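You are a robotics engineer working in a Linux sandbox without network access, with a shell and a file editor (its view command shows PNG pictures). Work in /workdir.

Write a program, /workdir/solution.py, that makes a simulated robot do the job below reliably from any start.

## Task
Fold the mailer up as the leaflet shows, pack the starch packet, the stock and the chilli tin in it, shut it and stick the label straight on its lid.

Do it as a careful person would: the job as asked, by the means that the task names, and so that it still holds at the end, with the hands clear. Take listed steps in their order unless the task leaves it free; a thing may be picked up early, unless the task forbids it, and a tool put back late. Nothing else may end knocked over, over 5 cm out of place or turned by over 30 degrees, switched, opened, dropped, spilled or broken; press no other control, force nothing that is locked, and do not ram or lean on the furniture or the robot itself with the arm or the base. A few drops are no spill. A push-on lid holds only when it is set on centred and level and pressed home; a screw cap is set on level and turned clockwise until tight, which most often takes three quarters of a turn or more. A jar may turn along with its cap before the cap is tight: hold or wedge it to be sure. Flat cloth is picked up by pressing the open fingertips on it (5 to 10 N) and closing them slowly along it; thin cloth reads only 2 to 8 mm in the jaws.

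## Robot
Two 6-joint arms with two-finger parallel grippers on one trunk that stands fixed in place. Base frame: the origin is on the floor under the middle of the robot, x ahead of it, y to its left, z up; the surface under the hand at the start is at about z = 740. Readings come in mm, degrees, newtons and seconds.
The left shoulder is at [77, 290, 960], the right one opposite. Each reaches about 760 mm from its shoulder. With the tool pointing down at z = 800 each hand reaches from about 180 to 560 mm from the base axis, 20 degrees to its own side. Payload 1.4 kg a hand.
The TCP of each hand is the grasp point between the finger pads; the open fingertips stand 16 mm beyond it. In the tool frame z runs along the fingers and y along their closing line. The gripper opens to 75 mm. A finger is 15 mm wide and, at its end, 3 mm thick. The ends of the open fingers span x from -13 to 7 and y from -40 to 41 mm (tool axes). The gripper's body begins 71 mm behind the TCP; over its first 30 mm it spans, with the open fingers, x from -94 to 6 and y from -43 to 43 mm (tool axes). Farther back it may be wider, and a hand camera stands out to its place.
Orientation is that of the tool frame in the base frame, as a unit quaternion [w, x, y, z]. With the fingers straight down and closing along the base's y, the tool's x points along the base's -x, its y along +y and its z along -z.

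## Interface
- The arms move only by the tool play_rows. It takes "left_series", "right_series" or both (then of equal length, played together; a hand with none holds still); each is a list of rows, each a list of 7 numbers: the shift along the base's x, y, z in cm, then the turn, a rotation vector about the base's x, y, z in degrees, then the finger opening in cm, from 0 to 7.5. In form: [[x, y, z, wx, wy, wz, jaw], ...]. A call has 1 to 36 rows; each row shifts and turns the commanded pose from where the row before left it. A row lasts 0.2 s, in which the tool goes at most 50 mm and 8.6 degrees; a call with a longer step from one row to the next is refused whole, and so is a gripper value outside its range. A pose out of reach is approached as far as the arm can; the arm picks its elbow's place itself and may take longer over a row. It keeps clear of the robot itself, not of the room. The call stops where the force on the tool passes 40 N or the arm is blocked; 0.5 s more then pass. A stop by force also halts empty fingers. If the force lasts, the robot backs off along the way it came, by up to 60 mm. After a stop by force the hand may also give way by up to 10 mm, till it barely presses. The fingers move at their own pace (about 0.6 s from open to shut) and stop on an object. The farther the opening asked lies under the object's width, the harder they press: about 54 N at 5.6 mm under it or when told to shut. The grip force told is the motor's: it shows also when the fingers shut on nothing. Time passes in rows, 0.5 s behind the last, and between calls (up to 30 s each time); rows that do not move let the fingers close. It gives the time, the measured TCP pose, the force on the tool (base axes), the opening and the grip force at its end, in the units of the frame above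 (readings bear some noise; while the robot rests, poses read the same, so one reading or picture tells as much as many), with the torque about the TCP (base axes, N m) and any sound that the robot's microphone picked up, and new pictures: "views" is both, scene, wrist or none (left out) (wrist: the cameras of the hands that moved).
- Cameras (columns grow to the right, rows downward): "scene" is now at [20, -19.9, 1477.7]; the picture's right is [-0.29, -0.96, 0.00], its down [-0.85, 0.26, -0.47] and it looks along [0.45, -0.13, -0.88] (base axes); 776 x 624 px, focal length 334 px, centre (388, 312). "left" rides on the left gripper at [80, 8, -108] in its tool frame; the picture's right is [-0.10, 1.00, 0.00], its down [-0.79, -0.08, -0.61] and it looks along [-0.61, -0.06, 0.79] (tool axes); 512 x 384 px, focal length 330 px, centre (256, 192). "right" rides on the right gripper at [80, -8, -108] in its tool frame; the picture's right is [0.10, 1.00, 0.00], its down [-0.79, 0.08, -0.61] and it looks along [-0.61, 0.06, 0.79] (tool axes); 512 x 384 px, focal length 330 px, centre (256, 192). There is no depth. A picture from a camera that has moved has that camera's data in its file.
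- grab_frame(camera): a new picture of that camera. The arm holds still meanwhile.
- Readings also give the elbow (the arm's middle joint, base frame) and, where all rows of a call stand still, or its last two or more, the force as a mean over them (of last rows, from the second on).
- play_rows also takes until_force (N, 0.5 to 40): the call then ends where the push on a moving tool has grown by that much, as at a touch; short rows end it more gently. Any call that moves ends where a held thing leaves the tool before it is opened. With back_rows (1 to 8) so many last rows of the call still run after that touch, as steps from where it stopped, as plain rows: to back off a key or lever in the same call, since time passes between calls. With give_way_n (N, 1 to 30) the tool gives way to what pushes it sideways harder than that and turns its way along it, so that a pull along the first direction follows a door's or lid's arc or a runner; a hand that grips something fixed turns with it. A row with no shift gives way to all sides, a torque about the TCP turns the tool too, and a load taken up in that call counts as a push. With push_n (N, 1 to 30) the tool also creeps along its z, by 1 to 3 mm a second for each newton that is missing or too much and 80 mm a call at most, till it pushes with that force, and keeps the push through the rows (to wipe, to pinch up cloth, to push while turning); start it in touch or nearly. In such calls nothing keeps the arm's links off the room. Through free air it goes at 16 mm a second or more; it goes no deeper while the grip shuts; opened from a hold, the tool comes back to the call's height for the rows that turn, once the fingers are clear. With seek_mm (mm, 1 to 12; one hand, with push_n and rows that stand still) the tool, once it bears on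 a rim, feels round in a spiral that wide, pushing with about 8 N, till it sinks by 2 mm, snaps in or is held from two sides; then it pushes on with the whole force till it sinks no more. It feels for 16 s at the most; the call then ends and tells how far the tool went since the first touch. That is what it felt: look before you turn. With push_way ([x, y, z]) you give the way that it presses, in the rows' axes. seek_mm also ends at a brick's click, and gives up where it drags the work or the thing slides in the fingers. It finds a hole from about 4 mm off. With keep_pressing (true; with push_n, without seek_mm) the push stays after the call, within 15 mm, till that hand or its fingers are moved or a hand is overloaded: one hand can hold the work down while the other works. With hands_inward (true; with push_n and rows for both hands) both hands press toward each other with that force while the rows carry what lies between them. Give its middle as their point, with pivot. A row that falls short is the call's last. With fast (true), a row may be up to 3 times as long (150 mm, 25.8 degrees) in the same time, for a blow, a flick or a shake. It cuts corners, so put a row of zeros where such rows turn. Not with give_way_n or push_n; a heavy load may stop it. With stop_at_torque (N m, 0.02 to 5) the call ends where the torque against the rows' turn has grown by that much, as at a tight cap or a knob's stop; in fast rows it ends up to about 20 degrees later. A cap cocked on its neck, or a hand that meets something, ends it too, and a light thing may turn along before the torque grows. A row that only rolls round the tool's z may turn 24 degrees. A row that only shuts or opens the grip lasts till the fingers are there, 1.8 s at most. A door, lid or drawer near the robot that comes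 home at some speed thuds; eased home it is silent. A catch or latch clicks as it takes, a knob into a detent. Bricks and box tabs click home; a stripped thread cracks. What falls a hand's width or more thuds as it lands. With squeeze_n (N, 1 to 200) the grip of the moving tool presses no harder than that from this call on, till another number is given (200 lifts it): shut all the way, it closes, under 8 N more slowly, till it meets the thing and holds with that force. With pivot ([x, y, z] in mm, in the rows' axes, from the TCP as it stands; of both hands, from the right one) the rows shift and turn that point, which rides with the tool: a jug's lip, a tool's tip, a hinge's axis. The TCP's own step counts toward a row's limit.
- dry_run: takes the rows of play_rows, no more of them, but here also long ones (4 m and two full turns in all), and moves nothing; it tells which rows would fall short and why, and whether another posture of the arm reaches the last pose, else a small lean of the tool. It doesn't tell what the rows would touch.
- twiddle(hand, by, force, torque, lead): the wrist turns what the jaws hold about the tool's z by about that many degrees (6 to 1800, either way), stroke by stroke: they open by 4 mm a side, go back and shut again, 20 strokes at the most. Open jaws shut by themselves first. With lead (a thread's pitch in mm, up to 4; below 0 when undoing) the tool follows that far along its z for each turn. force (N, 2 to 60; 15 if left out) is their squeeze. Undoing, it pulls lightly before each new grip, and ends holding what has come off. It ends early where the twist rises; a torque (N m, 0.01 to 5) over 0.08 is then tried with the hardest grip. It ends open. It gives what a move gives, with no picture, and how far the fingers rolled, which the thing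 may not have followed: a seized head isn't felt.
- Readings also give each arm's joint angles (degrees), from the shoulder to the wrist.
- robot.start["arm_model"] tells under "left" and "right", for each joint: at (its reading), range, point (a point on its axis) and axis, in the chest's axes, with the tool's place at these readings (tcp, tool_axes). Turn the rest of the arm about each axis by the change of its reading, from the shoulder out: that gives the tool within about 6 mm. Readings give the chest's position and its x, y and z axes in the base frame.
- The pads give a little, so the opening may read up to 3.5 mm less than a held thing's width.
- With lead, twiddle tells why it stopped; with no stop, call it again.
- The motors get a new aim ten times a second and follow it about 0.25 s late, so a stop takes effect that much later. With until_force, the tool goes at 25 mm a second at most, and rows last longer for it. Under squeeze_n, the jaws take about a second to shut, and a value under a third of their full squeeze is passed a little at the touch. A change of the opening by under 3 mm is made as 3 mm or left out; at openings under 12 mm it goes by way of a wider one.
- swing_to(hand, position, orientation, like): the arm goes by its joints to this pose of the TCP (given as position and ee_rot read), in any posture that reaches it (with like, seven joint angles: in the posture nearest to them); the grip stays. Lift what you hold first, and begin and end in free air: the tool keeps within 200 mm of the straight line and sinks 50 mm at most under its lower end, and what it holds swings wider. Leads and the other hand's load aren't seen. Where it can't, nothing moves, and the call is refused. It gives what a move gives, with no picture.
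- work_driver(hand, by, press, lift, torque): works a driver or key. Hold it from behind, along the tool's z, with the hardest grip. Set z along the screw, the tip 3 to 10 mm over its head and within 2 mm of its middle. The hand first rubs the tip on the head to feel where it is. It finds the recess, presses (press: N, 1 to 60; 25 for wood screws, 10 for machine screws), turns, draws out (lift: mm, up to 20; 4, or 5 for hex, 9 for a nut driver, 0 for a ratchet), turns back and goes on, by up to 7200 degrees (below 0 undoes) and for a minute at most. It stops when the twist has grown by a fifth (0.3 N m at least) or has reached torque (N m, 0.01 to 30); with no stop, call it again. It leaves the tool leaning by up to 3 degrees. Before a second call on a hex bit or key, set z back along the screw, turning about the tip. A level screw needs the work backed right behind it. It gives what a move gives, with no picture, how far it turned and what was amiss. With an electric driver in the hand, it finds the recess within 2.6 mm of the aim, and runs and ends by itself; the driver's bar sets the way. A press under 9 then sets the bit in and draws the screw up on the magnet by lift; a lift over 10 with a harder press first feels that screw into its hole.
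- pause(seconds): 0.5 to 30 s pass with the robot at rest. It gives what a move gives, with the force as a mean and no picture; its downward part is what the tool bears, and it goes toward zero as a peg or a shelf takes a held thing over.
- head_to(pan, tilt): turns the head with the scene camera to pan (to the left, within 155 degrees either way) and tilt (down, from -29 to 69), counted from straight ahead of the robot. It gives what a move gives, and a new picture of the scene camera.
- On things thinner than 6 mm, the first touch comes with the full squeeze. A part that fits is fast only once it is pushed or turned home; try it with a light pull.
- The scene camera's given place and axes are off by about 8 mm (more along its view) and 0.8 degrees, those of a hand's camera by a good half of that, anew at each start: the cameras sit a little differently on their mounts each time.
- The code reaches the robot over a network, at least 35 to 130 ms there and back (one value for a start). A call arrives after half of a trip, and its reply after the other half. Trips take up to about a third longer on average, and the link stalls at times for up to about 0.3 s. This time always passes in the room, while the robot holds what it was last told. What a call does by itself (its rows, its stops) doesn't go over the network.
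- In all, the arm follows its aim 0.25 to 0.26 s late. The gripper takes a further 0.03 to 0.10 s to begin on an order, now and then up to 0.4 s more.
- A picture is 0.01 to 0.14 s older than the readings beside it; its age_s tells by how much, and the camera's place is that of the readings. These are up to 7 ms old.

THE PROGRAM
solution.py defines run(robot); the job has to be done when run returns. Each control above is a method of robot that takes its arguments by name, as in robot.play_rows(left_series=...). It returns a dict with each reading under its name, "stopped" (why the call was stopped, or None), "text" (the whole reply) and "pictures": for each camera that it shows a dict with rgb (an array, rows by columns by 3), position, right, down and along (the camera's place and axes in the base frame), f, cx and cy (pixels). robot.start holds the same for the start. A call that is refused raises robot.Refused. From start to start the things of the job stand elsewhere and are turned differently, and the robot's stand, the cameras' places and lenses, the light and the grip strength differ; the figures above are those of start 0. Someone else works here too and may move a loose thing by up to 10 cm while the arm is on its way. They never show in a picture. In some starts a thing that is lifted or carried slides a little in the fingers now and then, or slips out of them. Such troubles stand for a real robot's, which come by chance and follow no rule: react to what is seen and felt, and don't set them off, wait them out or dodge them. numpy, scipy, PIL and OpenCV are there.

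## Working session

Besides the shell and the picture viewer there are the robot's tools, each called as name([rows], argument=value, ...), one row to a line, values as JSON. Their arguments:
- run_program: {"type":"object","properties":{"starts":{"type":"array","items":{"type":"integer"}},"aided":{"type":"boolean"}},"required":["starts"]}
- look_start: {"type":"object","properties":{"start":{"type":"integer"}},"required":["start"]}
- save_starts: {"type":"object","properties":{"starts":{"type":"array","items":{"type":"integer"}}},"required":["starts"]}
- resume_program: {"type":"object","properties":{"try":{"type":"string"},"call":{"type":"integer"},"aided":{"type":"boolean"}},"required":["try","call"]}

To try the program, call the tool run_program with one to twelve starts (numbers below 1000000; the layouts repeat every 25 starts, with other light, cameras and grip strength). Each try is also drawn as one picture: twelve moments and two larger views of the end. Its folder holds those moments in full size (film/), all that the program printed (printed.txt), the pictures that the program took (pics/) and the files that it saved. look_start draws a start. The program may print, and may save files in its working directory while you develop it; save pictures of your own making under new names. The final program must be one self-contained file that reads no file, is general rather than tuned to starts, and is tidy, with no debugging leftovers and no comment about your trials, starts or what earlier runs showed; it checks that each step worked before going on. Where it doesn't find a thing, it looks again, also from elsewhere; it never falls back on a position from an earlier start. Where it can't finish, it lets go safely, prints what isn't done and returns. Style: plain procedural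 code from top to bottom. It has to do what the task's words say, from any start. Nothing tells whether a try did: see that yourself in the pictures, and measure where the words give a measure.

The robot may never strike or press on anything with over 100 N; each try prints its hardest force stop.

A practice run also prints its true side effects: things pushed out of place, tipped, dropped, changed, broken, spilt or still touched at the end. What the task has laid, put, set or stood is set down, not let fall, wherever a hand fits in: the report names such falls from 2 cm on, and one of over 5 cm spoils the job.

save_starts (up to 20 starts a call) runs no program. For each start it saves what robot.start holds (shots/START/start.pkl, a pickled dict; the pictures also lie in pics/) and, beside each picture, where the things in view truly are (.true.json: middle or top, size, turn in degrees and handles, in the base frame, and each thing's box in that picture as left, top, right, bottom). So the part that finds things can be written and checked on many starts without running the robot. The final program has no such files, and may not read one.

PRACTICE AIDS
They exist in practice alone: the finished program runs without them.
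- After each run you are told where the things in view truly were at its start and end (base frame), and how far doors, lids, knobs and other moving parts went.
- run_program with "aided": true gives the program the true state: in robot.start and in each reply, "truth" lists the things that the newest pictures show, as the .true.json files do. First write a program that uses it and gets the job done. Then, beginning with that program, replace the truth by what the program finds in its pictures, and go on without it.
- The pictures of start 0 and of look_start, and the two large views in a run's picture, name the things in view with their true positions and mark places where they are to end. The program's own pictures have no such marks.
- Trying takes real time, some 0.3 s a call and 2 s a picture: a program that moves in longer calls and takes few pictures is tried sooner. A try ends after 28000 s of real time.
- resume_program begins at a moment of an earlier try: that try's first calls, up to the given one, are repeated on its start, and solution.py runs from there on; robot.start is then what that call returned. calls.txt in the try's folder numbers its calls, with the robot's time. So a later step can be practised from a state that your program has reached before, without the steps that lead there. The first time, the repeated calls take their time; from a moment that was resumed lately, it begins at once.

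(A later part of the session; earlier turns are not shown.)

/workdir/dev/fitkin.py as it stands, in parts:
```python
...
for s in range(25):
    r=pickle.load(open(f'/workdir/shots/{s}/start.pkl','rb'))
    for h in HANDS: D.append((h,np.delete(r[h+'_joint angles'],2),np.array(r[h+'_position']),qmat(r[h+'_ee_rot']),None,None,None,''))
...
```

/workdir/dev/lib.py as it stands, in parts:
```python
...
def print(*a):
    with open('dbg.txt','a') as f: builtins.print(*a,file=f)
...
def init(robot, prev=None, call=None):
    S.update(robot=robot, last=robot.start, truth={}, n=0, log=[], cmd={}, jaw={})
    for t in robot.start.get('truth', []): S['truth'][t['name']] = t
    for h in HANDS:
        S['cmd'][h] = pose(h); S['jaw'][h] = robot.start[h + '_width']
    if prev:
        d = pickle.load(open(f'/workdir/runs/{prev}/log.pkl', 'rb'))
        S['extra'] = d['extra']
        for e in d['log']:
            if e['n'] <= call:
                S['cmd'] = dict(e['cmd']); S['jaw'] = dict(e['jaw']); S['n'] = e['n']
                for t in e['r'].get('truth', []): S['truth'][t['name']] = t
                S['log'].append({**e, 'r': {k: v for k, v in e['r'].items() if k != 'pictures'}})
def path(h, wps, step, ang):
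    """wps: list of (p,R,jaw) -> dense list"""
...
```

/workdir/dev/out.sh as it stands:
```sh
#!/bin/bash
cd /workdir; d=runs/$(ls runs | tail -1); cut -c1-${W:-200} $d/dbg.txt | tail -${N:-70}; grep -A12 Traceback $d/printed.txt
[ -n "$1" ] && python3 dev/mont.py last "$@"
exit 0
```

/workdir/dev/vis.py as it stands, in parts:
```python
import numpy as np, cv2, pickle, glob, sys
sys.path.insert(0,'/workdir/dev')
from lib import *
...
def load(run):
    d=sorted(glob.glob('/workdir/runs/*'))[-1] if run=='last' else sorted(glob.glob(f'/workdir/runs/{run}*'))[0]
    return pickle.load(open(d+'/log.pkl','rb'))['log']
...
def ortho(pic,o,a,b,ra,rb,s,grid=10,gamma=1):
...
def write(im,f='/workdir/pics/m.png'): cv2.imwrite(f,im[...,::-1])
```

```bash
cd /workdir; cat > dev/lay.py <<'E'
import sys; sys.path.insert(0,'/workdir/dev')
from vis import *
ims=[]
for s in range(25):
    st0=pickle.load(open(f'/workdir/shots/{s}/start.pkl','rb')); pic=st0['pictures']['scene']
    im=ortho(pic,[0,0,740],[0,-1,0],[-1,0,0],(-650,650),(-1000,-100),0.3,grid=0).copy()
    for x in (200,400,600,800): cv2.line(im,(0,int((1000-x)*.3)),(12,int((1000-x)*.3)),(255,0,0))
    cv2.line(im,(195,0),(195,270),(0,255,255)); cv2.putText(im,str(s),(3,15),0,0.6,(255,0,0),2)
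    ims.append(im)
write(np.vstack([np.hstack(ims[i*5:i*5+5]) for i in range(5)]))
E
python3 dev/lay.py
```

```text
(no output)
```

View /workdir/pics/m.png

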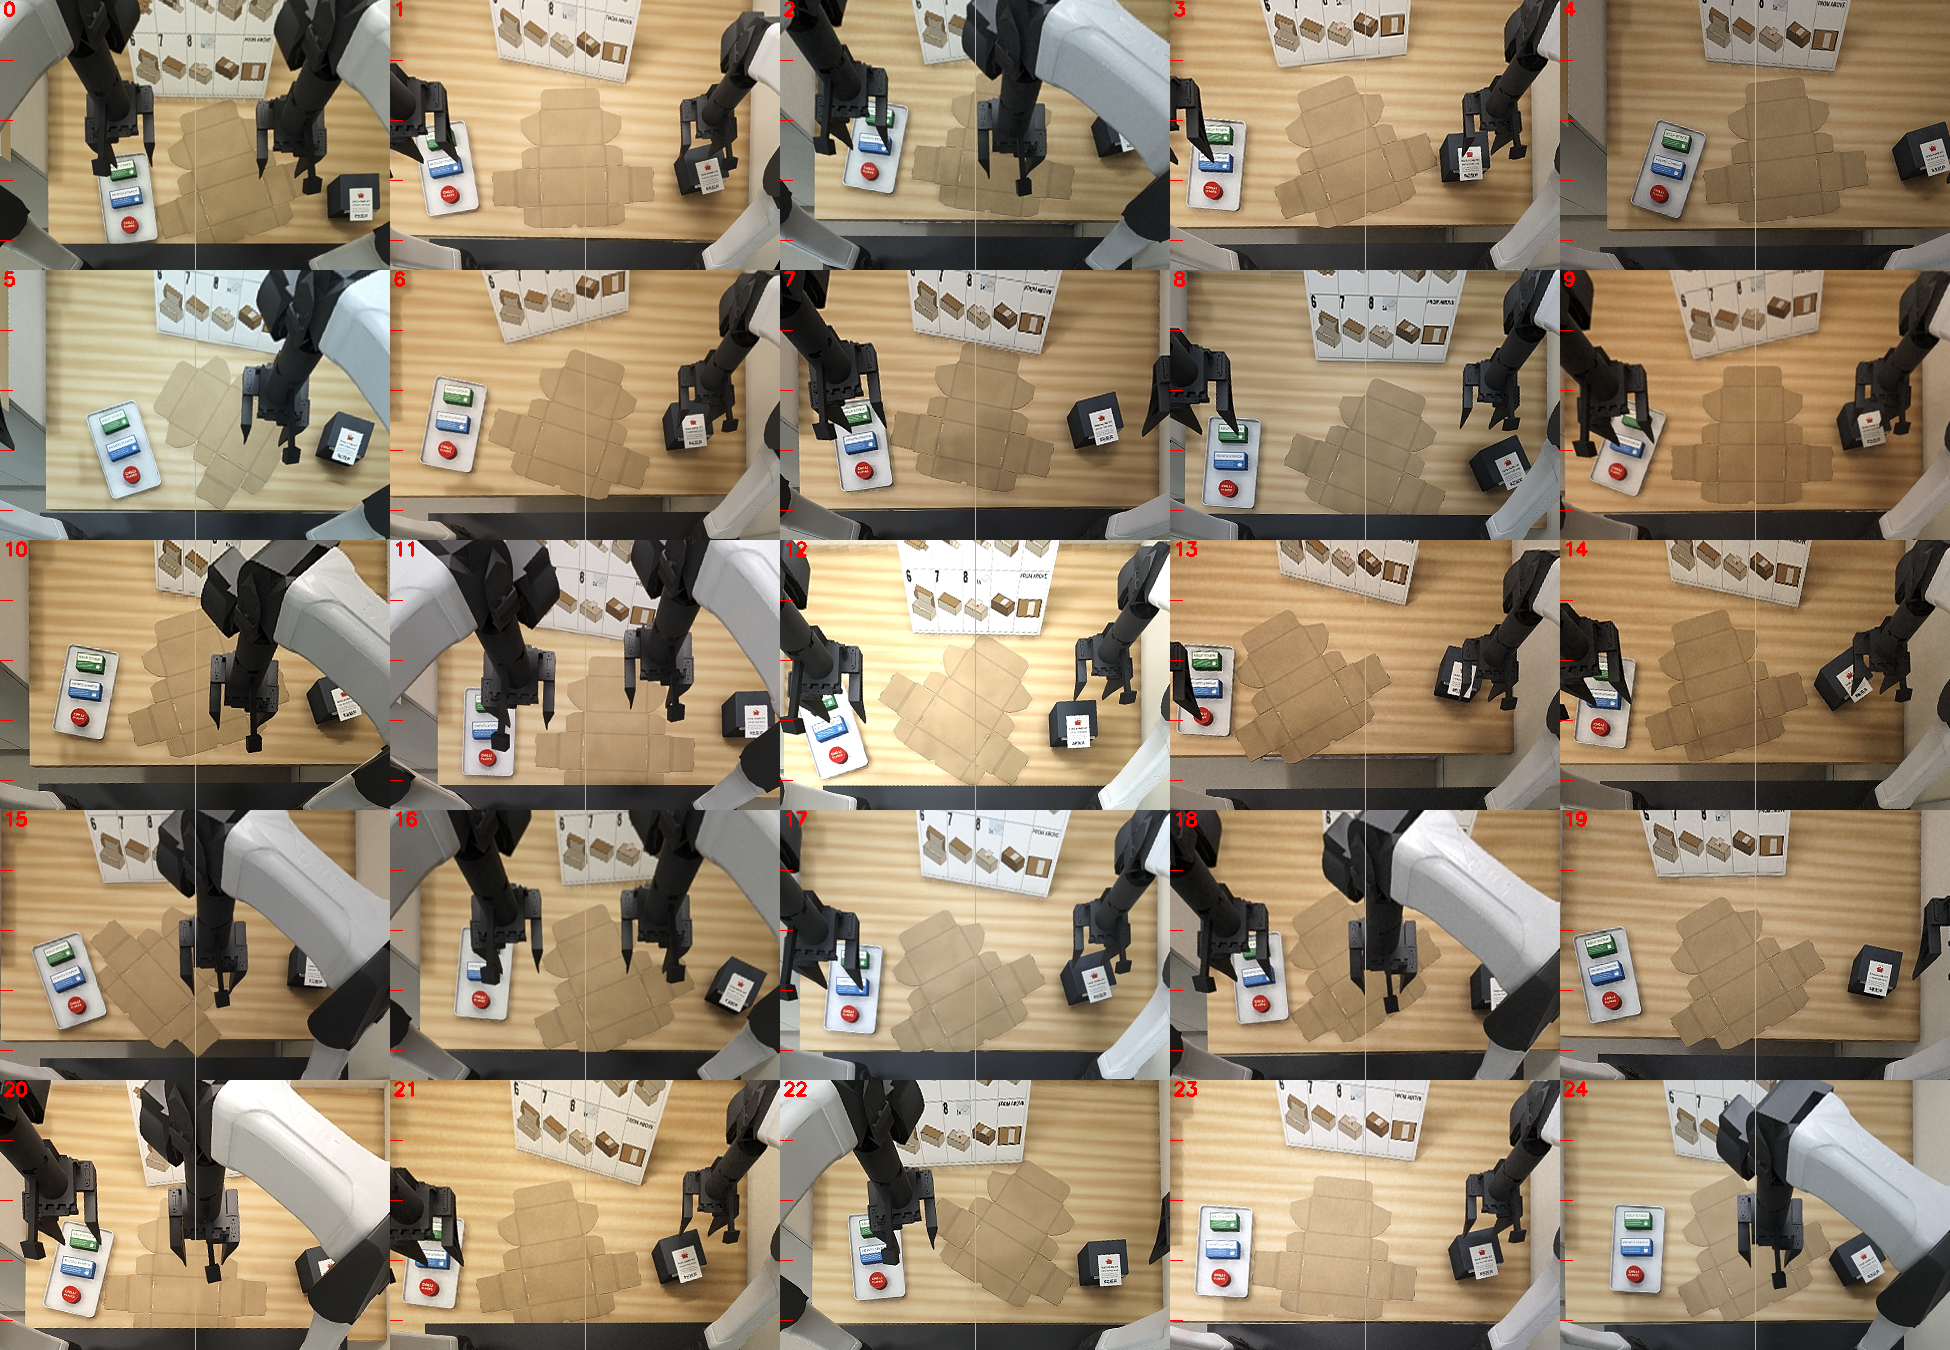

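```bash
cd /workdir
cat > dev/core.py <<'E'
import numpy as np
from scipy.spatial.transform import Rotation

LEFT, RIGHT = 1, -1
NAME = {LEFT: 'left', RIGHT: 'right'}
TABLE = 740.0
DOWN = np.diag([-1.0, 1.0, -1.0])
MIRROR = np.diag([1.0, -1.0, 1.0])
LINKS = np.array([[20.1, 0, 0], [0, 0, 263.8], [-60.1, 0, 244.9], [0, 0, 73.8], [0, 0, 0], [43.9, 0, 166.3]])
STIFFNESS = np.array([80.0, 72, 65, 13, 13, 10])
FRICTION = np.array([0.18, 0.62, 0.4, 0.25, 0.3, 0.3])
S = {}


def turn(vector):
    return Rotation.from_rotvec(vector, degrees=True).as_matrix()


def turn_of(R):
    return Rotation.from_matrix(R).as_rotvec(degrees=True)


def spin(axis, degrees):
    c, s = cos_sin(degrees)
    i, j = (axis + 1) % 3, (axis + 2) % 3
    R = np.eye(3)
    R[i, i], R[i, j], R[j, i], R[j, j] = c, -s, s, c
    return R


def cos_sin(degrees):
    return np.cos(np.radians(degrees)), np.sin(np.radians(degrees))


def forward(side, q):
    p, R, points, axes = np.array([60.0, side * 300, 959.8]), np.eye(3), [], []
    for angle, axis, sign, link in zip(q - [0, 0, 0, 0, 90, 0], (2, 1, 1, 1, 0, 2), (-side, 1, 1, 1, -side, -side), LINKS):
        points.append(p)
        axes.append(sign * R[:, axis])
        R = R @ spin(axis, sign * angle)
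        p = p + R @ link
    return p, R, np.array(points), np.array(axes)


def inverse(side, p, R):
    wrist = p - R @ LINKS[5] - [60, side * 300, 959.8]
    heading = np.degrees(np.arctan2(wrist[1], wrist[0]))
    local = spin(2, -heading) @ R
    pitch = np.degrees(np.arctan2(local[0, 2], local[2, 2])) % 360
    swing = np.degrees(np.arcsin(np.clip(local[1, 2], -1, 1)))
    rest = spin(0, swing) @ spin(1, -pitch) @ local
    roll = np.degrees(np.arctan2(rest[1, 0], rest[0, 0]))
    c, s = cos_sin(pitch)
    out, up = np.hypot(wrist[0], wrist[1]) - 20.1 - 73.8 * s, wrist[2] - 73.8 * c
    upper, lower = 263.8, np.hypot(60.1, 244.9)
    bend = np.arccos(np.clip((out ** 2 + up ** 2 - upper ** 2 - lower ** 2) / (2 * upper * lower), -1, 1))
    shoulder = np.degrees(np.arctan2(out, up) - np.arctan2(lower * np.sin(bend), upper + lower * np.cos(bend)))
    elbow = np.degrees(bend + np.arctan2(60.1, 244.9))
    return np.array([-side * heading, shoulder, elbow, pitch - shoulder - elbow, 90 + side * swing, -side * roll])


def measured(side):
    w, x, y, z = S['reply'][NAME[side] + '_ee_rot']
    return np.array(S['reply'][NAME[side] + '_position'], float), Rotation.from_quat([x, y, z, w]).as_matrix()


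def rebase(side):
    p, R = measured(side)
    S['command'][side] = p, R
    S['aim'][side] = p, R, S['aim'][side][2], np.zeros(3)
    S['lead'][side] = np.zeros(6)


def begin(robot):
    S.update(robot=robot, reply=robot.start, command={}, aim={}, lead={})
    for side in NAME:
        S['aim'][side] = None, None, robot.start[NAME[side] + '_width'], None
        rebase(side)


def tool(yaw=0, lean=0, toward=0):
    return spin(2, toward) @ spin(1, -lean) @ spin(2, yaw - toward) @ DOWN


def pose(side, point, R, jaw, finger=0, push=(0, 0, 0)):
    """Aim of a hand, given for the left hand in the mailer's frame and mirrored for the right one."""
    origin, axes = S['mailer']
    flip = MIRROR if side == RIGHT else np.eye(3)
    R = axes @ flip @ R @ flip
    return origin + axes @ flip @ point - R @ flip @ [2, finger * jaw / 2, 16], R, jaw, axes @ flip @ push


def between(start, aims, speed):
    dense = []
    for aim in aims:
        (p, R, jaw, push), rotation = start, turn_of(aim[1] @ start[1].T)
        count = np.ceil(max(np.linalg.norm(aim[0] - p) / speed, np.linalg.norm(rotation) / min(6.0, 1 + speed / 2),
                            np.linalg.norm(aim[3] - push) / max(2.0, speed / 5), 1e-3))
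        for share in np.arange(1, count + 1) / count:
            dense.append((p + share * (aim[0] - p), turn(share * rotation) @ R, jaw + share * (aim[2] - jaw), push + share * (aim[3] - push)))
        start = aim
    return dense


def row_to(side, aim):
    before = inverse(side, *S['aim'][side][:2])
    q = inverse(side, *aim[:2])
    S['lead'][side] = np.clip(S['lead'][side] + 2 * (q - before), -FRICTION, FRICTION)
    p0, R0, points, axes = forward(side, q)
    torque = np.cross(axes, (p0 + R0 @ [2, 0, 16] - points) / 1000) @ aim[3]
    p1, R1 = forward(side, q + S['lead'][side] + np.degrees(torque / STIFFNESS))[:2]
    p, R = aim[0] + p1 - p0, R1 @ R0.T @ aim[1]
    shift, rotation = p - S['command'][side][0], turn_of(R @ S['command'][side][1].T)
    shift, rotation = shift * min(1, 49 / (np.linalg.norm(shift) + 1e-9)), rotation * min(1, 8.5 / (np.linalg.norm(rotation) + 1e-9))
    S['command'][side] = S['command'][side][0] + shift, turn(rotation) @ S['command'][side][1]
    S['aim'][side] = aim
    return [*map(float, shift / 10), *map(float, rotation), float(np.clip(aim[2] / 10, 0, 7.5))]


def move(paths, speed=35, rest=0, **options):
    dense = {side: between(S['aim'][side], aims, speed) for side, aims in paths.items()}
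    count = max(map(len, dense.values())) + rest
    views = options.pop('views', 'none')
    for first in range(0, count, 36):
        rows = {NAME[side] + '_series': [row_to(side, aims[min(i, len(aims) - 1)]) for i in range(first, min(count, first + 36))]
                for side, aims in dense.items()}
        reply = S['reply'] = S['robot'].play_rows(**rows, **options, views=views if first + 36 >= count else 'none')
        short = any('out of reach' in key for key in reply)
        if reply['stopped'] or short:
            for side in NAME if reply['stopped'] else paths:
                rebase(side)
            return False
    return True
E
cat > dev/h.py <<'E'
"""dev harness: logging, resume, truth"""
import sys, pickle, builtins, copy, os, glob
sys.path.insert(0,'/workdir/dev')
import numpy as np
import core
from core import *
np.set_printoptions(precision=1, suppress=True, linewidth=200)
H={'n':0,'log':[],'truth':{},'seen':[]}
def dbg(*a):
    with open('dbg.txt','a') as f: builtins.print(*a,file=f)
def snap(): return copy.deepcopy({k:v for k,v in S.items() if k not in('robot','reply')})
class Wrap:
    def __init__(s,r): s.r=r; s.start=r.start; s.Refused=r.Refused
    def __getattr__(s,n):
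        f=getattr(s.r,n)
        def g(**k):
            if H['log']: H['log'][-1].setdefault('after',H.pop('mark',None))
            r=f(**k); H['n']+=1
            for t in r.get('truth',[]): H['truth'][t['name']]=t
            H['seen']=[t['name'] for t in r.get('truth',[])]
            H['log'].append({'n':H['n'],'S':snap(),'r':dict(r),'call':n})
            if r.get('stopped'): dbg(f"#{H['n']} STOPPED",r['stopped'])
            for key in r:
                if key not in('stopped','text','time','truth','pictures') and not key.startswith(('left_','right_','chest','head','stop')) and 'joints allow' not in key: dbg(f"   #{H['n']} >>",key,r[key])
            return r
        return g
def mark(tag):
    """checkpoint: state after the last call"""
    H['log'][-1]['S']=snap(); H['log'][-1]['tag']=tag; dbg(f"=== {tag}: call {H['n']} t={S['reply']['time']}")
def harness(robot,main,prev=None,call=None):
    w=Wrap(robot); begin(w)
    for t in robot.start.get('truth',[]): H['truth'][t['name']]=t
    if prev:
        for e in pickle.load(open(glob.glob(f'/workdir/runs/{prev}*')[0]+'/log.pkl','rb'))['log']:
            if e['n']<=call:
                H['n']=e['n']; S.update(e['S'])
                for t in e['r'].get('truth',[]): H['truth'][t['name']]=t
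                H['log'].append({**e,'r':{k:v for k,v in e['r'].items() if k!='pictures'}})
    try: main()
    finally: pickle.dump({'log':H['log']},open('log.pkl','wb'))
def true_frame():
    t=H['truth']['mailer']; S['mailer']=(np.array([t['centre'][0],t['centre'][1],740.]),spin(2,t['yaw']+90))
def ang(n): return H['truth']['mailer '+n]['now']
def angles():
    return ' '.join(f"{''.join(w[0] for w in n.split()[1:]).upper()}={t['now']:.0f}{'' if n in H['seen'] else '?'}" for n,t in sorted(H['truth'].items()) if 'now' in t and abs(t['now'])>0.9)
def st(tag=''):
    o,A=S['mailer']; s=''
    for side in NAME:
        p,R=measured(side); n=NAME[side]
        e=A.T@(p+R@[2,0,16]-S['aim'][side][0]-S['aim'][side][1]@[2,0,16])
        s+=f"{n[0].upper()}{(A.T@(p+R@[2,0,16]-o)).round().astype(int)}e{e.round().astype(int)}F{np.round(S['reply'][n+'_wrist_force']).astype(int)}w{S['reply'][n+'_width']:.0f} "
    m=H['truth'].get('mailer')
    if m: s+=f"M{np.array(m['centre'],int)}{m['yaw']:.0f},{m['tilt']} "
    dbg(f"#{H['n']} {tag} "+' '.join(s.split())+' '+angles())
E
cat > dev/steps.py <<'E'
from h import *
def park(side): return pose(side,[-40,210,190],tool(0,10,-90),50)
def rise(side,height=130):
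    p,R,jaw,_=S['aim'][side]
    return [(p,R,jaw,np.zeros(3)),(np.array([p[0],p[1],max(p[2],TABLE+height)]),R,jaw,np.zeros(3))]
def hold(side,u,v,R=tool(),force=25):
    move({side:[pose(side,[u,v,110],R,75),pose(side,[u,v,14],R,75)]})
    move({side:[pose(side,[u,v,3],R,75),pose(side,[u,v,3],R,75,0,[0,0,-force])]},4)
def flap(side,hinge,out,yaw,finger,a,r,lean,N=0,T=0,J=50):
    c,s=cos_sin(a); out=np.array([*out,0.]); up=np.array([0,0,1.])
    radial,along=c*out+s*up,c*up-s*out
    return pose(side,np.array([*hinge,1.5])+r*radial,tool(yaw,lean,np.degrees(np.arctan2(-out[1],-out[0]))),J,finger,T*along-N*radial)
def lift(side,hinge,out,yaw,finger,L,top,N=7,T=2,views='wrist'):
    A=lambda *a: flap(side,hinge,out,yaw,finger,*a)
    land=A(0,L+12,15)
    move({side:[(land[0]+[0,0,100],*land[1:]),(land[0]+[0,0,12],*land[1:])]})
    move({side:[A(0,L+12,15,0,-3),A(0,L,15,0,-3),A(0,L,15,N,-2),A(0,L,15,N,1)]+[A(a,L+d,l,N*k,T) for a,d,l,k in ((10,0,15,1),(20,0,15,1),(30,0,20,.85),(40,0,30,.7),(50,-2,45,.4),(55,-12,50,.15))]},4,views=views); st('lifted')
    move({side:[A(a,L-15,50,0,T) for a in [*range(70,top,15),top]]},7,views=views); st('over')
    move({side:[A(a,L-15,50) for a in range(top,59,-15)]+[A(45,L+30,40)]},14,views=views); st('back')
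def back_ear(side):
    hold(-side,70,70); st('hold')
    lift(side,(92,110),(0,1),0,1,54,170)
    move({side:rise(side),-side:rise(-side)})
E
cat > solution.py <<'E'
import sys; sys.path.insert(0,'/workdir/dev')
from steps import *
def run(robot): harness(robot,main)
def main():
    true_frame()
    move({s:[park(s)] for s in NAME},views='both'); st()
    back_ear(LEFT); move({s:[park(s)] for s in NAME},views='both'); st(); mark('left ear'); true_frame()
    back_ear(RIGHT); move({s:[park(s)] for s in NAME},views='both'); st(); mark('right ear')
E
sed -i 's/cut -c1-${W:-200}/cut -c1-${W:-230}/' dev/out.sh
```

```text
(no output)
```

run_program(starts=[2], aided=true)

```text
start 2: the program ran to its end; ended at 50 s after 17 calls; force stops 1, the hardest at 40 N; side effects: none; picture: runs/019_start2/film.png
truly, at the start (base frame, mm): mailer middle [405.0, -50.0, 741.0], turned -97.0 degrees; starch packet middle [488.0, 336.0, 754.0], turned -97.0 degrees; mailer inside top [409.0, -51.0, 743.0], turned -97.0 degrees; stock middle [575.0, 320.0, 754.0], turned -97.0 degrees; chilli tin middle [398.0, 352.0, 754.0], turned -100.0 degrees; label middle [483.0, -454.0, 815.0], turned -75.0 degrees; mailer front wall middle [308.0, -38.0, 741.0], turned to 0.0 degrees (shut 90.0, open 0.0); mailer right front ear middle [292.0, -174.0, 741.0], turned to -0.0 degrees (shut 90.0, open 0.0); mailer left inner wall middle [434.0, 177.0, 741.0], turned to 0.0 degrees (shut 90.0, open 0.0); mailer left front ear middle [327.0, 99.0, 741.0], turned to -0.0 degrees (shut 90.0, open 0.0); mailer left wall top middle [429.0, 138.0, 741.0], turned to 0.0 degrees (shut 90.0, open 0.0); mailer left outer wall middle [424.0, 99.0, 741.0], turned to 0.0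 degrees (shut 90.0, open 0.0); mailer right outer wall middle [386.0, -199.0, 741.0], turned to 0.0 degrees (shut 90.0, open 0.0); white goods tray middle [485.0, 337.0, 747.0], turned -100.0 degrees; mailer right wall top middle [381.0, -239.0, 741.0], turned to 0.0 degrees (shut 90.0, open 0.0); mailer back wall middle [502.0, -63.0, 741.0], turned to -0.0 degrees (shut 90.0, open 0.0)
truly, at the end (base frame, mm): mailer middle [402.0, -77.0, 741.0], turned -102.0 degrees; starch packet middle [488.0, 336.0, 754.0], turned -97.0 degrees; mailer inside top [406.0, -78.0, 743.0], turned -102.0 degrees; stock middle [575.0, 320.0, 754.0], turned -97.0 degrees; chilli tin middle [398.0, 352.0, 754.0], turned -100.0 degrees; label middle [483.0, -454.0, 815.0], turned -75.0 degrees; mailer right inner wall middle [356.0, -302.0, 742.0], turned to -0.0 degrees (shut 90.0, open 0.0); mailer right wall top middle [364.0, -263.0, 742.0], turned to -0.0 degrees (shut 90.0, open 0.0); mailer left wall top middle [440.0, 109.0, 742.0], turned to -0.1 degrees (shut 90.0, open 0.0); mailer left outer wall middle [432.0, 70.0, 742.0], turned to 0.1 degrees (shut 90.0, open 0.0); mailer left inner wall middle [448.0, 147.0, 742.0], turned to -0.1 degrees (shut 90.0, open 0.0); mailer right outer wall middle [372.0, -224.0, 742.0], turned to 0.0 degrees (shut 90.0, open 0.0); mailer left front ear middle [335.0, 77.0, 742.0], turned to 0.0 degrees (shut 90.0, open 0.0); mailer right front ear middle [280.0, -192.0, 742.0], turned to 0.0 degrees (shut 90.0, open 0.0); mailer left back ear middle [525.0, 38.0, 742.0], turned to 0.0 degrees (shut 90.0, open 0.0); mailer right back ear middle [469.0, -231.0, 742.0], turned to 0.0 degrees (shut 90.0, open 0.0)
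truly, parts that move: mailer front wall turns from 90 (shut) to 0 (open) degrees: 0 at the start, 0 to 0 on the way, 0 at the end; mailer right front ear turns from 90 (shut) to 0 (open) degrees: -0 at the start, -0 to -0 on the way, 0 at the end; mailer left inner wall turns from 90 (shut) to 0 (open) degrees: 0 at the start, -0.1 to 0 on the way, -0.1 at the end; mailer left front ear turns from 90 (shut) to 0 (open) degrees: -0 at the start, -0 to -0 on the way, 0 at the end; mailer left wall top turns from 90 (shut) to 0 (open) degrees: 0 at the start, -0.1 to 0 on the way, -0.1 at the end; mailer left outer wall turns from 90 (shut) to 0 (open) degrees: 0 at the start, 0 to 0.1 on the way, 0.1 at the end; mailer right outer wall turns from 90 (shut) to 0 (open) degrees: 0 at the start, 0 to 0.1 on the way, 0 at the end; mailer right wall top turns from 90 (shut) to 0 (open) degrees: 0 at the start, -0.1 to 0 on the way, -0 at the end
```

```bash
cd /workdir; dev/out.sh "" -c 5 -s 0.6
```

```text
#1  L[-39 212 190]e[1 2 0]F[-4 2 -1]w50 R[ -40 -212 189]e[ 0 -2 -1]F[-2 1 0]w50 M[405 -50 741]-97,0 
#3 hold L[-39 212 190]e[1 2 0]F[-2 1 -1]w50 R[ 64 -71 -1]e[-6 -1 -4]F[ 1 -1 28]w75 M[405 -50 742]-97,0 
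   #4 >> left hand out of reach, approached as far as the arm can row 5 (row 5: joint 4 at its end (1 is at the shoulder); short by 14.0 mm and 0.0 degrees)
   #5 >> left hand out of reach, approached as far as the arm can row 36 (row 36: the arm can't take that pose from this posture; short by 10.0 mm and 1.0 degrees)
#5 lifted L[ 88 133 9]e[0 0 0]F[-1 4 5]w50 R[ 64 -71 -2]e[-6 -1 -5]F[ 1 0 28]w75 M[405 -50 742]-97,0 
#6 STOPPED stopped in row 10 (right hand): the force on the tool passed its limit at 40 N (the readings are from after the stop); the commanded pose is now the measured one
#6 over L[ 90 134 24]e[0 0 0]F[ 4 -1 0]w50 R[ 64 -76 5]e[0 0 0]F[ 3 -1 -1]w75 M[407 -59 742]-99,0 LBE=1
#7 back L[ 93 147 77]e[ 1 -4 1]F[-7 0 0]w50 R[ 64 -81 4]e[ 0 -5 0]F[1 0 2]w75 M[ 397 -107 741]-104,0 
#9  L[-39 208 190]e[ 1 -2 0]F[ 4 -1 1]w50 R[ -37 -209 185]e[ 3 1 -5]F[3 0 1]w50 M[ 397 -107 741]-104,0 
=== left ear: call 9 t=27.3
   #10 >> left hand out of reach, approached as far as the arm can row 5 (row 5: joint 4 at its end (1 is at the shoulder); short by 11.0 mm and 1.0 degrees)
   #11 >> left hand out of reach, approached as far as the arm can row 9 (row 9: joint 4 at its end (1 is at the shoulder); short by 5.0 mm and 0.0 degrees)
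#11 hold L[ 24 132 103]e[0 0 0]F[ 4 -2 -2]w75 R[ -18 -155 185]e[ 2 2 -5]F[2 0 1]w50 M[ 397 -107 741]-104,0 
#13 lifted L[ 25 131 106]e[ 2 -1 3]F[-2 1 -2]w75 R[ 88 -111 51]e[-4 7 -4]F[1 0 0]w50 M[401 -79 742]-102,0 
#14 over L[ 26 131 106]e[ 2 -1 3]F[-1 1 0]w75 R[ 90 -57 23]e[-2 -1 -4]F[-1 -1 4]w50 M[402 -77 742]-102,0 
#15 back L[ 26 131 107]e[ 2 -1 4]F[-2 1 -1]w75 R[ 92 -150 70]e[ 0 0 -7]F[ 0 1 -1]w50 M[402 -77 741]-102,0 
#17  L[-47 212 194]e[-7 2 4]F[ 3 -1 1]w50 R[ -38 -208 182]e[ 2 2 -8]F[ 3 -2 1]w50 M[402 -77 741]-102,0 
=== right ear: call 17 t=50.1
```

```bash
cd /workdir; cat >> dev/h.py <<'E'
QMIN=np.array([-148.,-88,2,-88,2,-118]); QMAX=np.array([173.,118,175,88,178,118])
def margin(side,aim):
    q=inverse(side,*aim[:2]); m=np.minimum(q-QMIN,QMAX-q); m[2]=min(m[2],q[2]-13.8)
    return m.min(),int(m.argmin())
E
python3 - <<'E'
import sys; sys.path.insert(0,'dev')
from h import *
S['mailer']=(np.array([0,0,740.]),np.eye(3))
for name,R in (('down',tool()),('side15',tool(0,15,-90)),('side50',tool(0,50,-90)),('fwd15',tool(0,15,0)),('fwd30',tool(0,30,0)),('yaw-90',tool(-90)),('side15fwd15',spin(1,-15)@tool(0,15,-90))):
  for z in (0,100):
    row=[]
    for y in (-150,-100,-50,0,50,100,150,200,300):
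        xs=[x for x in range(250,750,5) if margin(LEFT,pose(LEFT,[x,y,z],R,50))[0]>4]
        row.append(f"{y}:{max(xs) if xs else 0}({margin(LEFT,pose(LEFT,[(max(xs) if xs else 300)+5,y,z],R,50))[1]})")
    print(name,z,*row)
E
grep -o '"range": [^]]*]' -r shots/0/pics/*.json | head -3; python3 -c "
import pickle;d=pickle.load(open('/workdir/shots/0/start.pkl','rb'));print([ (j['at'],j['range']) for j in d['arm_model']['left']['joints']] if 'joints' in d['arm_model']['left'] else d['arm_model']['left'])"
```

```text
down 0 -150:300(2) -100:365(2) -50:415(2) 0:455(2) 50:485(2) 100:505(2) 150:525(2) 200:535(2) 300:545(2)
down 100 -150:260(3) -100:335(3) -50:385(3) 0:430(3) 50:460(3) 100:485(3) 150:500(3) 200:515(3) 300:525(3)
side15 0 -150:385(2) -100:430(2) -50:465(2) 0:495(2) 50:515(2) 100:530(2) 150:540(2) 200:545(2) 300:545(2)
side15 100 -150:360(2) -100:410(2) -50:445(2) 0:475(2) 50:500(2) 100:515(2) 150:525(2) 200:530(3) 300:520(3)
side50 0 -150:495(2) -100:520(2) -50:535(2) 0:545(2) 50:550(2) 100:555(2) 150:550(2) 200:540(2) 300:500(3)
side50 100 -150:495(2) -100:515(2) -50:530(2) 0:545(2) 50:550(2) 100:550(2) 150:545(2) 200:530(3) 300:470(3)
fwd15 0 -150:370(2) -100:435(2) -50:485(2) 0:520(2) 50:550(2) 100:575(2) 150:590(2) 200:605(2) 300:615(2)
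fwd15 100 -150:335(2) -100:405(2) -50:460(2) 0:500(2) 50:530(2) 100:555(2) 150:575(2) 200:585(2) 300:595(2)
fwd30 0 -150:440(2) -100:505(2) -50:555(2) 0:590(2) 50:620(2) 100:645(2) 150:660(2) 200:670(2) 300:680(2)
fwd30 100 -150:410(2) -100:480(2) -50:535(2) 0:570(2) 50:605(2) 100:625(2) 150:645(2) 200:655(2) 300:665(2)
yaw-90 0 -150:255(2) -100:350(2) -50:415(2) 0:465(2) 50:505(2) 100:530(2) 150:555(2) 200:570(2) 300:590(2)
yaw-90 100 -150:0(3) -100:310(3) -50:385(3) 0:435(3) 50:475(3) 100:510(3) 150:530(3) 200:550(3) 300:570(3)
side15fwd15 0 -150:450(2) -100:495(2) -50:530(2) 0:560(2) 50:580(2) 100:595(2) 150:605(2) 200:610(2) 300:610(2)
side15fwd15 100 -150:425(2) -100:475(2) -50:510(2) 0:540(2) 50:565(2) 100:580(2) 150:590(2) 200:595(2) 300:590(2)
{'at': [29.95, 13.91, 0.0, 82.46, 83.46, 89.55, 29.68], 'range': [[-148.0, 173.0], [-88.0, 118.0], [0.0, 0.0], [2.0, 175.0], [-88.0, 88.0], [2.0, 178.0], [-118.0, 118.0]], 'point': [[60.0, 300.0, -40.9], [77.3, 290.0, 0.0], [77.3, 290.0, 0.0], [132.3, 258.3, 256.3], [349.1, 133.4, 288.7], [383.5, 113.6, 214.8], [349.2, 133.0, 179.4]], 'axis': [[0.0, 0.0, -1.0], [0.4992, 0.8665, 0.0], [0.0, 0.0, 0.0], [0.4992, 0.8665, 0.0], [0.4992, 0.8665, 0.0], [0.8665, -0.4992, 0.003], [0.0013, 0.0083, 1.0]], 'slides': [False, False, False, False, False, False, False], 'tcp': [305.1, 132.2, 48.5], 'tool_axes': [[-1.0, 0.0046, 0.0013], [0.0046, 1.0, -0.0083], [-0.0013, -0.0083, -1.0]]}
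```

```bash
cd /workdir; python3 - <<'E'
s=open('dev/core.py').read()
s=s.replace('''    R = axes @ flip @ R @ flip
    return origin + axes @ flip @ point - R @ flip @ [2, finger * jaw / 2, 16], R, jaw, axes @ flip @ push
''','''    R, tip, offset = axes @ flip @ R @ flip, origin + axes @ flip @ point, flip @ [2, finger * jaw / 2, 16]
    across = np.cross(tip - [60, side * 300, 0], [0, 0, 1])
    for _ in range(20):
        q = inverse(side, tip - R @ offset, R)
        if q[2] > 30 and q[3] < 82:
            break
        R = turn(2 * across / np.linalg.norm(across)) @ R
    return tip - R @ offset, R, jaw, axes @ flip @ push
''')
open('dev/core.py','w').write(s)
s=open('dev/steps.py').read()
s=s.replace("R=tool(),force=25","R=tool(0,15),force=20")
s+='''
def drag(x,y,yaw=0):
    o,A=S['mailer']; a0=np.degrees(np.arctan2(A[1,0],A[0,0])); d=yaw-a0
    n=int(np.ceil(abs(d)/30+1e-6)); goal=np.array([x,y,TABLE])
    for i in range(n):
        frames=[(o+(goal-o)*t/n,spin(2,d/n*(t-i-.5))) for t in np.linspace(i,i+1,5)]
        def P(side,f,z,F=0):
            S['mailer']=f; return pose(side,[0,105,z],tool(0,15,-60),50,0,[0,0,-F])
        move({s:[P(s,frames[0],70),P(s,frames[0],14)] for s in NAME})
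        move({s:[P(s,frames[0],3),P(s,frames[0],3,7)]+[P(s,f,3,7) for f in frames[1:]] for s in NAME},5,rest=2); st('dragged')
        move({s:[P(s,frames[-1],3),P(s,frames[-1],70)] for s in NAME},20,views='wrist'); true_frame(); st()
'''
open('dev/steps.py','w').write(s)
E
cat > solution.py <<'E'
import sys; sys.path.insert(0,'/workdir/dev')
from steps import *
def run(robot): harness(robot,main)
def main():
    true_frame()
    move({s:[park(s)] for s in NAME},views='both'); st()
    drag(370,-30); mark('aligned')
    back_ear(LEFT); move({s:[park(s)] for s in NAME},views='both'); st(); true_frame(); mark('left ear')
    back_ear(RIGHT); move({s:[park(s)] for s in NAME},views='both'); st(); true_frame(); mark('right ear')
E
```

```text
(no output)
```

run_program(starts=[2], aided=true)

```text
start 2: the program ran to its end; ended at 61 s after 20 calls; force stops 0; side effects: none; picture: runs/020_start2/film.png
truly, at the start (base frame, mm): mailer middle [405.0, -50.0, 741.0], turned -97.0 degrees; starch packet middle [488.0, 336.0, 754.0], turned -97.0 degrees; mailer inside top [409.0, -51.0, 743.0], turned -97.0 degrees; stock middle [575.0, 320.0, 754.0], turned -97.0 degrees; chilli tin middle [398.0, 352.0, 754.0], turned -100.0 degrees; label middle [483.0, -454.0, 815.0], turned -75.0 degrees; mailer front wall middle [308.0, -38.0, 741.0], turned to 0.0 degrees (shut 90.0, open 0.0); mailer right front ear middle [292.0, -174.0, 741.0], turned to -0.0 degrees (shut 90.0, open 0.0); mailer left inner wall middle [434.0, 177.0, 741.0], turned to 0.0 degrees (shut 90.0, open 0.0); mailer left front ear middle [327.0, 99.0, 741.0], turned to -0.0 degrees (shut 90.0, open 0.0); mailer left wall top middle [429.0, 138.0, 741.0], turned to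 0.0 degrees (shut 90.0, open 0.0); mailer left outer wall middle [424.0, 99.0, 741.0], turned to 0.0 degrees (shut 90.0, open 0.0); mailer right outer wall middle [386.0, -199.0, 741.0], turned to 0.0 degrees (shut 90.0, open 0.0); white goods tray middle [485.0, 337.0, 747.0], turned -100.0 degrees; mailer right wall top middle [381.0, -239.0, 741.0], turned to 0.0 degrees (shut 90.0, open 0.0); mailer back wall middle [502.0, -63.0, 741.0], turned to -0.0 degrees (shut 90.0, open 0.0)
truly, at the end (base frame, mm): mailer middle [397.0, -45.0, 741.0], turned -95.0 degrees; starch packet middle [488.0, 336.0, 754.0], turned -97.0 degrees; mailer inside top [401.0, -45.0, 743.0], turned -95.0 degrees; stock middle [575.0, 320.0, 754.0], turned -97.0 degrees; chilli tin middle [398.0, 352.0, 754.0], turned -100.0 degrees; label middle [483.0, -454.0, 815.0], turned -75.0 degrees; mailer left inner wall middle [416.0, 184.0, 742.0], turned to -0.0 degrees (shut 90.0, open 0.0); mailer left wall top middle [412.0, 145.0, 742.0], turned to 0.0 degrees (shut 90.0, open 0.0); mailer right inner wall middle [378.0, -273.0, 742.0], turned to -0.0 degrees (shut 90.0, open 0.0); mailer right wall top middle [381.0, -234.0, 742.0], turned to 0.0 degrees (shut 90.0, open 0.0); mailer left outer wall middle [409.0, 105.0, 742.0], turned to 0.0 degrees (shut 90.0, open 0.0); mailer right outer wall middle [384.0, -194.0, 742.0], turned to 0.0 degrees (shut 90.0, open 0.0); mailer left front ear middle [312.0, 101.0, 742.0], turned to 0.0 degrees (shut 90.0, open 0.0); mailer right front ear middle [289.0, -174.0, 742.0], turned to 0.0 degrees (shut 90.0, open 0.0); mailer left back ear middle [502.0, 57.0, 769.0], turned to 90.7 degrees (shut 90.0, open 0.0); mailer right back ear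 middle [484.0, -162.0, 769.0], turned to 90.2 degrees (shut 90.0, open 0.0)
truly, parts that move: mailer front wall turns from 90 (shut) to 0 (open) degrees: 0 at the start, 0 to 0 on the way, 0 at the end; mailer right front ear turns from 90 (shut) to 0 (open) degrees: -0 at the start, -0 to -0 on the way, 0 at the end; mailer left inner wall turns from 90 (shut) to 0 (open) degrees: 0 at the start, 0 to 0 on the way, -0 at the end; mailer left front ear turns from 90 (shut) to 0 (open) degrees: -0 at the start, -0 to -0 on the way, 0 at the end; mailer left wall top turns from 90 (shut) to 0 (open) degrees: 0 at the start, 0 to 0 on the way, 0 at the end; mailer left outer wall turns from 90 (shut) to 0 (open) degrees: 0 at the start, 0 to 0 on the way, 0 at the end; mailer right outer wall turns from 90 (shut) to 0 (open) degrees: 0 at the start, 0 to 0 on the way, 0 at the end; mailer right wall top turns from 90 (shut) to 0 (open) degrees: 0 at the start, 0 to 0.1 on the way, 0 at the end
```

```bash
cd /workdir; dev/out.sh "" -c 5 -s 0.6
```

```text
#1  L[-40 212 190]e[0 2 0]F[-4 2 -1]w50 R[ -41 -212 189]e[-1 -2 -1]F[1 1 2]w50 M[405 -50 741]-97,0 
#3 dragged L[35 90 13]e[ 35 -15 10]F[ 6 -3 4]w50 R[ 14 -121 7]e[ 14 -16 4]F[ 4 -3 10]w50 M[402 -49 741]-96,0 
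#4  L[-44 119 69]e[ 0 3 -1]F[ 0 0 -4]w50 R[-13 -91 69]e[ 0 1 -1]F[ 0 0 -2]w50 M[397 -45 742]-95,0 
=== aligned: call 4 t=10.6
#6 hold L[-43 119 69]e[ 0 2 -1]F[ 0 1 -1]w50 R[ 66 -70 0]e[-4 0 -3]F[ 0 -1 23]w75 M[397 -45 742]-95,0 
#8 lifted L[ 91 129 65]e[-1 11 10]F[-1 6 5]w50 R[ 66 -70 0]e[-4 0 -3]F[ 1 -1 24]w75 M[397 -45 742]-95,0 LBE=47
#9 over L[91 58 32]e[-1 2 5]F[-6 3 5]w50 R[ 66 -70 0]e[-4 0 -3]F[-1 0 24]w75 M[397 -45 742]-95,0 LBE=172
#10 back L[ 92 150 74]e[ 0 0 -3]F[ 4 -2 -2]w50 R[ 66 -70 0]e[-4 0 -3]F[ 0 -1 25]w75 M[397 -45 742]-95,0 LBE=91
#12  L[-39 210 190]e[1 0 0]F[ 2 0 -1]w50 R[ -40 -211 189]e[ 0 -1 -1]F[0 0 0]w50 M[397 -45 741]-95,0 LBE=91
=== left ear: call 12 t=35.6
#14 hold L[68 70 2]e[-2 0 -1]F[ 0 4 22]w75 R[ -41 -211 189]e[-1 -1 -1]F[1 0 0]w50 M[397 -45 741]-95,0 LBE=91
#16 lifted L[68 70 2]e[-2 0 -1]F[-1 3 24]w75 R[ 90 -125 67]e[-2 -7 12]F[-2 -6 5]w50 M[397 -45 742]-95,0 LBE=91 RBE=54
#17 over L[68 70 2]e[-2 0 -1]F[-2 3 24]w75 R[ 88 -57 29]e[-4 -1 2]F[-4 -2 5]w50 M[397 -45 742]-95,0 LBE=91 RBE=172
#18 back L[68 70 2]e[-2 0 -1]F[-1 4 24]w75 R[ 89 -150 76]e[-3 1 -1]F[ 0 1 -1]w50 M[397 -45 742]-95,0 LBE=91 RBE=90
#20  L[-40 209 188]e[ 0 -1 -2]F[ 4 -2 2]w50 R[ -41 -213 188]e[-1 -3 -2]F[2 0 0]w50 M[397 -45 741]-95,0 LBE=91 RBE=90
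=== right ear: call 20 t=61.2
```

```bash
cd /workdir; cat >> dev/steps.py <<'E'
def ear_point(side,a,lean,jaw,push=(0,0,0),r=40,d=25,back=0):
    c,s=cos_sin(a); R=tool(0,lean)
    return pose(side,np.array([61.5+r*c-d*s,110,1.5+r*s+d*c])-back*R[:,2],R,jaw,0,push)
def raise_back(side,a0):
    lean=lambda a: 40*a/90
    move({side:[ear_point(side,a0,lean(a0),36,back=90),ear_point(side,a0,lean(a0),36,back=35)]})
    move({side:[ear_point(side,a0,lean(a0),36)]},12,views='wrist'); st('at ear')
    move({side:[ear_point(side,a0,lean(a0),0)]},rest=5,squeeze_n=12); st('pinched')
    move({side:[ear_point(side,a,lean(a),0,[-2*cos_sin(a)[1],0,2*cos_sin(a)[0]]) for a in np.linspace(a0,95,9)]},6,views='both'); st('raised')
def front_wall():
    hold(RIGHT,25,45); st('hold')
    lift(LEFT,(-61.5,70),(-1,0),-90,-1,72,172)
    move({s:rise(s) for s in NAME})
E
cat > solution.py <<'E'
import sys; sys.path.insert(0,'/workdir/dev')
from steps import *
def run(robot): harness(robot,main,'020',20)
def main():
    hold(LEFT,-20,40); st('hold')
    raise_back(RIGHT,0)
    move({RIGHT:[ear_point(RIGHT,a,40*a/90,0) for a in (80,65,50)]},8); st()
    move({RIGHT:[ear_point(RIGHT,50,22,36)]*3+[ear_point(RIGHT,50,22,36,back=90)]},squeeze_n=200)
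    move({s:rise(s)+[park(s)] for s in NAME},views='both'); st(); true_frame(); mark('back raised')
    front_wall()
    move({s:[park(s)] for s in NAME},views='both'); st(); true_frame(); mark('front wall')
E
```

```text
(no output)
```

resume_program(try="020_start2", call=20, aided=true)

```text
start 2: the program ran to its end; ended at 119 s after 18 calls; force stops 0; side effects: none; picture: runs/021_start2/film.png
truly, at the start (base frame, mm): mailer middle [405.0, -50.0, 741.0], turned -97.0 degrees; starch packet middle [488.0, 336.0, 754.0], turned -97.0 degrees; mailer inside top [409.0, -51.0, 743.0], turned -97.0 degrees; stock middle [575.0, 320.0, 754.0], turned -97.0 degrees; chilli tin middle [398.0, 352.0, 754.0], turned -100.0 degrees; label middle [483.0, -454.0, 815.0], turned -75.0 degrees; mailer front wall middle [308.0, -38.0, 741.0], turned to 0.0 degrees (shut 90.0, open 0.0); mailer right front ear middle [292.0, -174.0, 741.0], turned to -0.0 degrees (shut 90.0, open 0.0); mailer left inner wall middle [434.0, 177.0, 741.0], turned to 0.0 degrees (shut 90.0, open 0.0); mailer left front ear middle [327.0, 99.0, 741.0], turned to -0.0 degrees (shut 90.0, open 0.0); mailer left wall top middle [429.0, 138.0, 741.0], turned to 0.0 degrees (shut 90.0, open 0.0); mailer left outer wall middle [424.0, 99.0, 741.0], turned to 0.0 degrees (shut 90.0, open 0.0); mailer right outer wall middle [386.0, -199.0, 741.0], turned to 0.0 degrees (shut 90.0, open 0.0); white goods tray middle [485.0, 337.0, 747.0], turned -100.0 degrees; mailer right wall top middle [381.0, -239.0, 741.0], turned to 0.0 degrees (shut 90.0, open 0.0); mailer back wall middle [502.0, -63.0, 741.0], turned to -0.0 degrees (shut 90.0, open 0.0)
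truly, at the end (base frame, mm): mailer middle [387.0, -50.0, 757.0], turned -102.0 degrees; starch packet middle [488.0, 336.0, 754.0], turned -97.0 degrees; mailer inside top [392.0, -51.0, 757.0], turned -102.0 degrees; stock middle [575.0, 320.0, 754.0], turned -97.0 degrees; chilli tin middle [398.0, 352.0, 754.0], turned -100.0 degrees; label middle [483.0, -454.0, 815.0], turned -75.0 degrees; mailer right front ear middle [268.0, -166.0, 780.0], turned to 0.0 degrees (shut 90.0, open 0.0); mailer right inner wall middle [341.0, -275.0, 757.0], turned to -0.0 degrees (shut 90.0, open 0.0); mailer right wall top middle [349.0, -236.0, 757.0], turned to 0.0 degrees (shut 90.0, open 0.0); mailer left front ear middle [324.0, 103.0, 780.0], turned to 0.0 degrees (shut 90.0, open 0.0); mailer left inner wall middle [434.0, 174.0, 757.0], turned to -0.0 degrees (shut 90.0, open 0.0); mailer left wall top middle [426.0, 135.0, 757.0], turned to 0.0 degrees (shut 90.0, open 0.0); mailer right outer wall middle [357.0, -197.0, 757.0], turned to 0.0 degrees (shut 90.0, open 0.0); mailer left outer wall middle [418.0, 96.0, 757.0], turned to 0.2 degrees (shut 90.0, open 0.0); mailer right back ear middle [458.0, -177.0, 770.0], turned to 90.2 degrees (shut 90.0, open 0.0); mailer left back ear middle [502.0, 38.0, 770.0], turned to 90.5 degrees (shut 90.0, open 0.0)
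truly, parts that move: mailer front wall turns from 90 (shut) to 0 (open) degrees: 0 at the start, 0 to 1 on the way, 0 at the end; mailer right front ear turns from 90 (shut) to 0 (open) degrees: -0 at the start, -0 to -0 on the way, 0 at the end; mailer left inner wall turns from 90 (shut) to 0 (open) degrees: 0 at the start, 0 to 0 on the way, -0 at the end; mailer left front ear turns from 90 (shut) to 0 (open) degrees: -0 at the start, -0 to 0.1 on the way, 0 at the end; mailer left wall top turns from 90 (shut) to 0 (open) degrees: 0 at the start, 0 to 0 on the way, 0 at the end; mailer left outer wall turns from 90 (shut) to 0 (open) degrees: 0 at the start, 0 to 0.2 on the way, 0.2 at the end; mailer right outer wall turns from 90 (shut) to 0 (open) degrees: 0 at the start, 0 to 0.1 on the way, 0 at the end; mailer right wall top turns from 90 (shut) to 0 (open) degrees: 0 at the start, 0 to 0.1 on the way, 0 at the end
```

```bash
cd /workdir; dev/out.sh "" -c 5 -s 0.6
```

```text
#22 hold L[-25 39 3]e[-5 -1 0]F[ 0 4 25]w75 R[ -41 -213 188]e[-1 -3 -2]F[ 2 -2 0]w50 M[397 -45 741]-95,0 LBE=91 RBE=90
#24 at ear L[-25 39 3]e[-5 -1 0]F[ 0 3 25]w75 R[ 101 -110 27]e[0 0 1]F[0 0 0]w35 M[397 -45 741]-95,0 LBE=91 RBE=90
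#25 pinched L[-25 39 3]e[-5 -1 0]F[-1 3 25]w75 R[ 100 -109 25]e[-2 1 -2]F[-2 -1 2]w3 M[397 -45 741]-95,0 LBE=91 RBE=90
#26 raised L[-36 36 2]e[-16 -4 -1]F[-1 2 26]w75 R[ 46 -119 43]e[13 -9 4]F[ 9 -1 -4]w3 M[383 -50 741]-101,0 BW=46 FW=1 LBE=90 RBE=90
#27  L[-36 36 2]e[-16 -4 -1]F[ 0 2 24]w75 R[ 63 -121 37]e[ -5 -11 -12]F[-6 -3 -4]w4 M[383 -50 741]-101,0 BW=22 FW=1 LBE=90 RBE=92
#29  L[-37 211 190]e[3 1 0]F[-2 0 -2]w50 R[ -39 -213 190]e[ 1 -3 0]F[ 0 -1 -1]w50 M[386 -50 756]-101,14 BW=14? FW=1? LBE=90 RBE=90
=== back raised: call 29 t=84.4
#31 hold L[-49 213 191]e[3 2 1]F[-1 0 -1]w50 R[ 21 -45 1]e[-4 0 -2]F[-1 0 26]w75 M[384 -50 741]-101,0 BW=14 FW=1 LBE=90 RBE=90
#34 lifted L[-73 69 74]e[ 7 -1 5]F[ 0 -1 2]w50 R[ 21 -45 1]e[-4 0 -2]F[-1 0 25]w75 M[385 -50 741]-102,0 BW=14 LBE=90 RBE=90
#35 over L[ 9 73 27]e[-2 3 -2]F[-2 2 3]w50 R[ 21 -45 1]e[-4 0 -2]F[-1 1 26]w75 M[385 -50 741]-102,0 BW=14 LBE=90 RBE=90
#36 back L[-113 69 92]e[ 2 -1 2]F[ 1 0 -2]w50 R[ 21 -45 1]e[-4 0 -2]F[-1 0 24]w75 M[385 -50 741]-102,0 BW=14 LBE=90 RBE=90
#38  L[-39 212 190]e[1 2 0]F[-7 1 -2]w50 R[ -39 -209 183]e[ 1 1 -7]F[1 0 0]w50 M[387 -50 757]-102,14 BW=14? LBE=90 RBE=90
=== front wall: call 38 t=118.9
```

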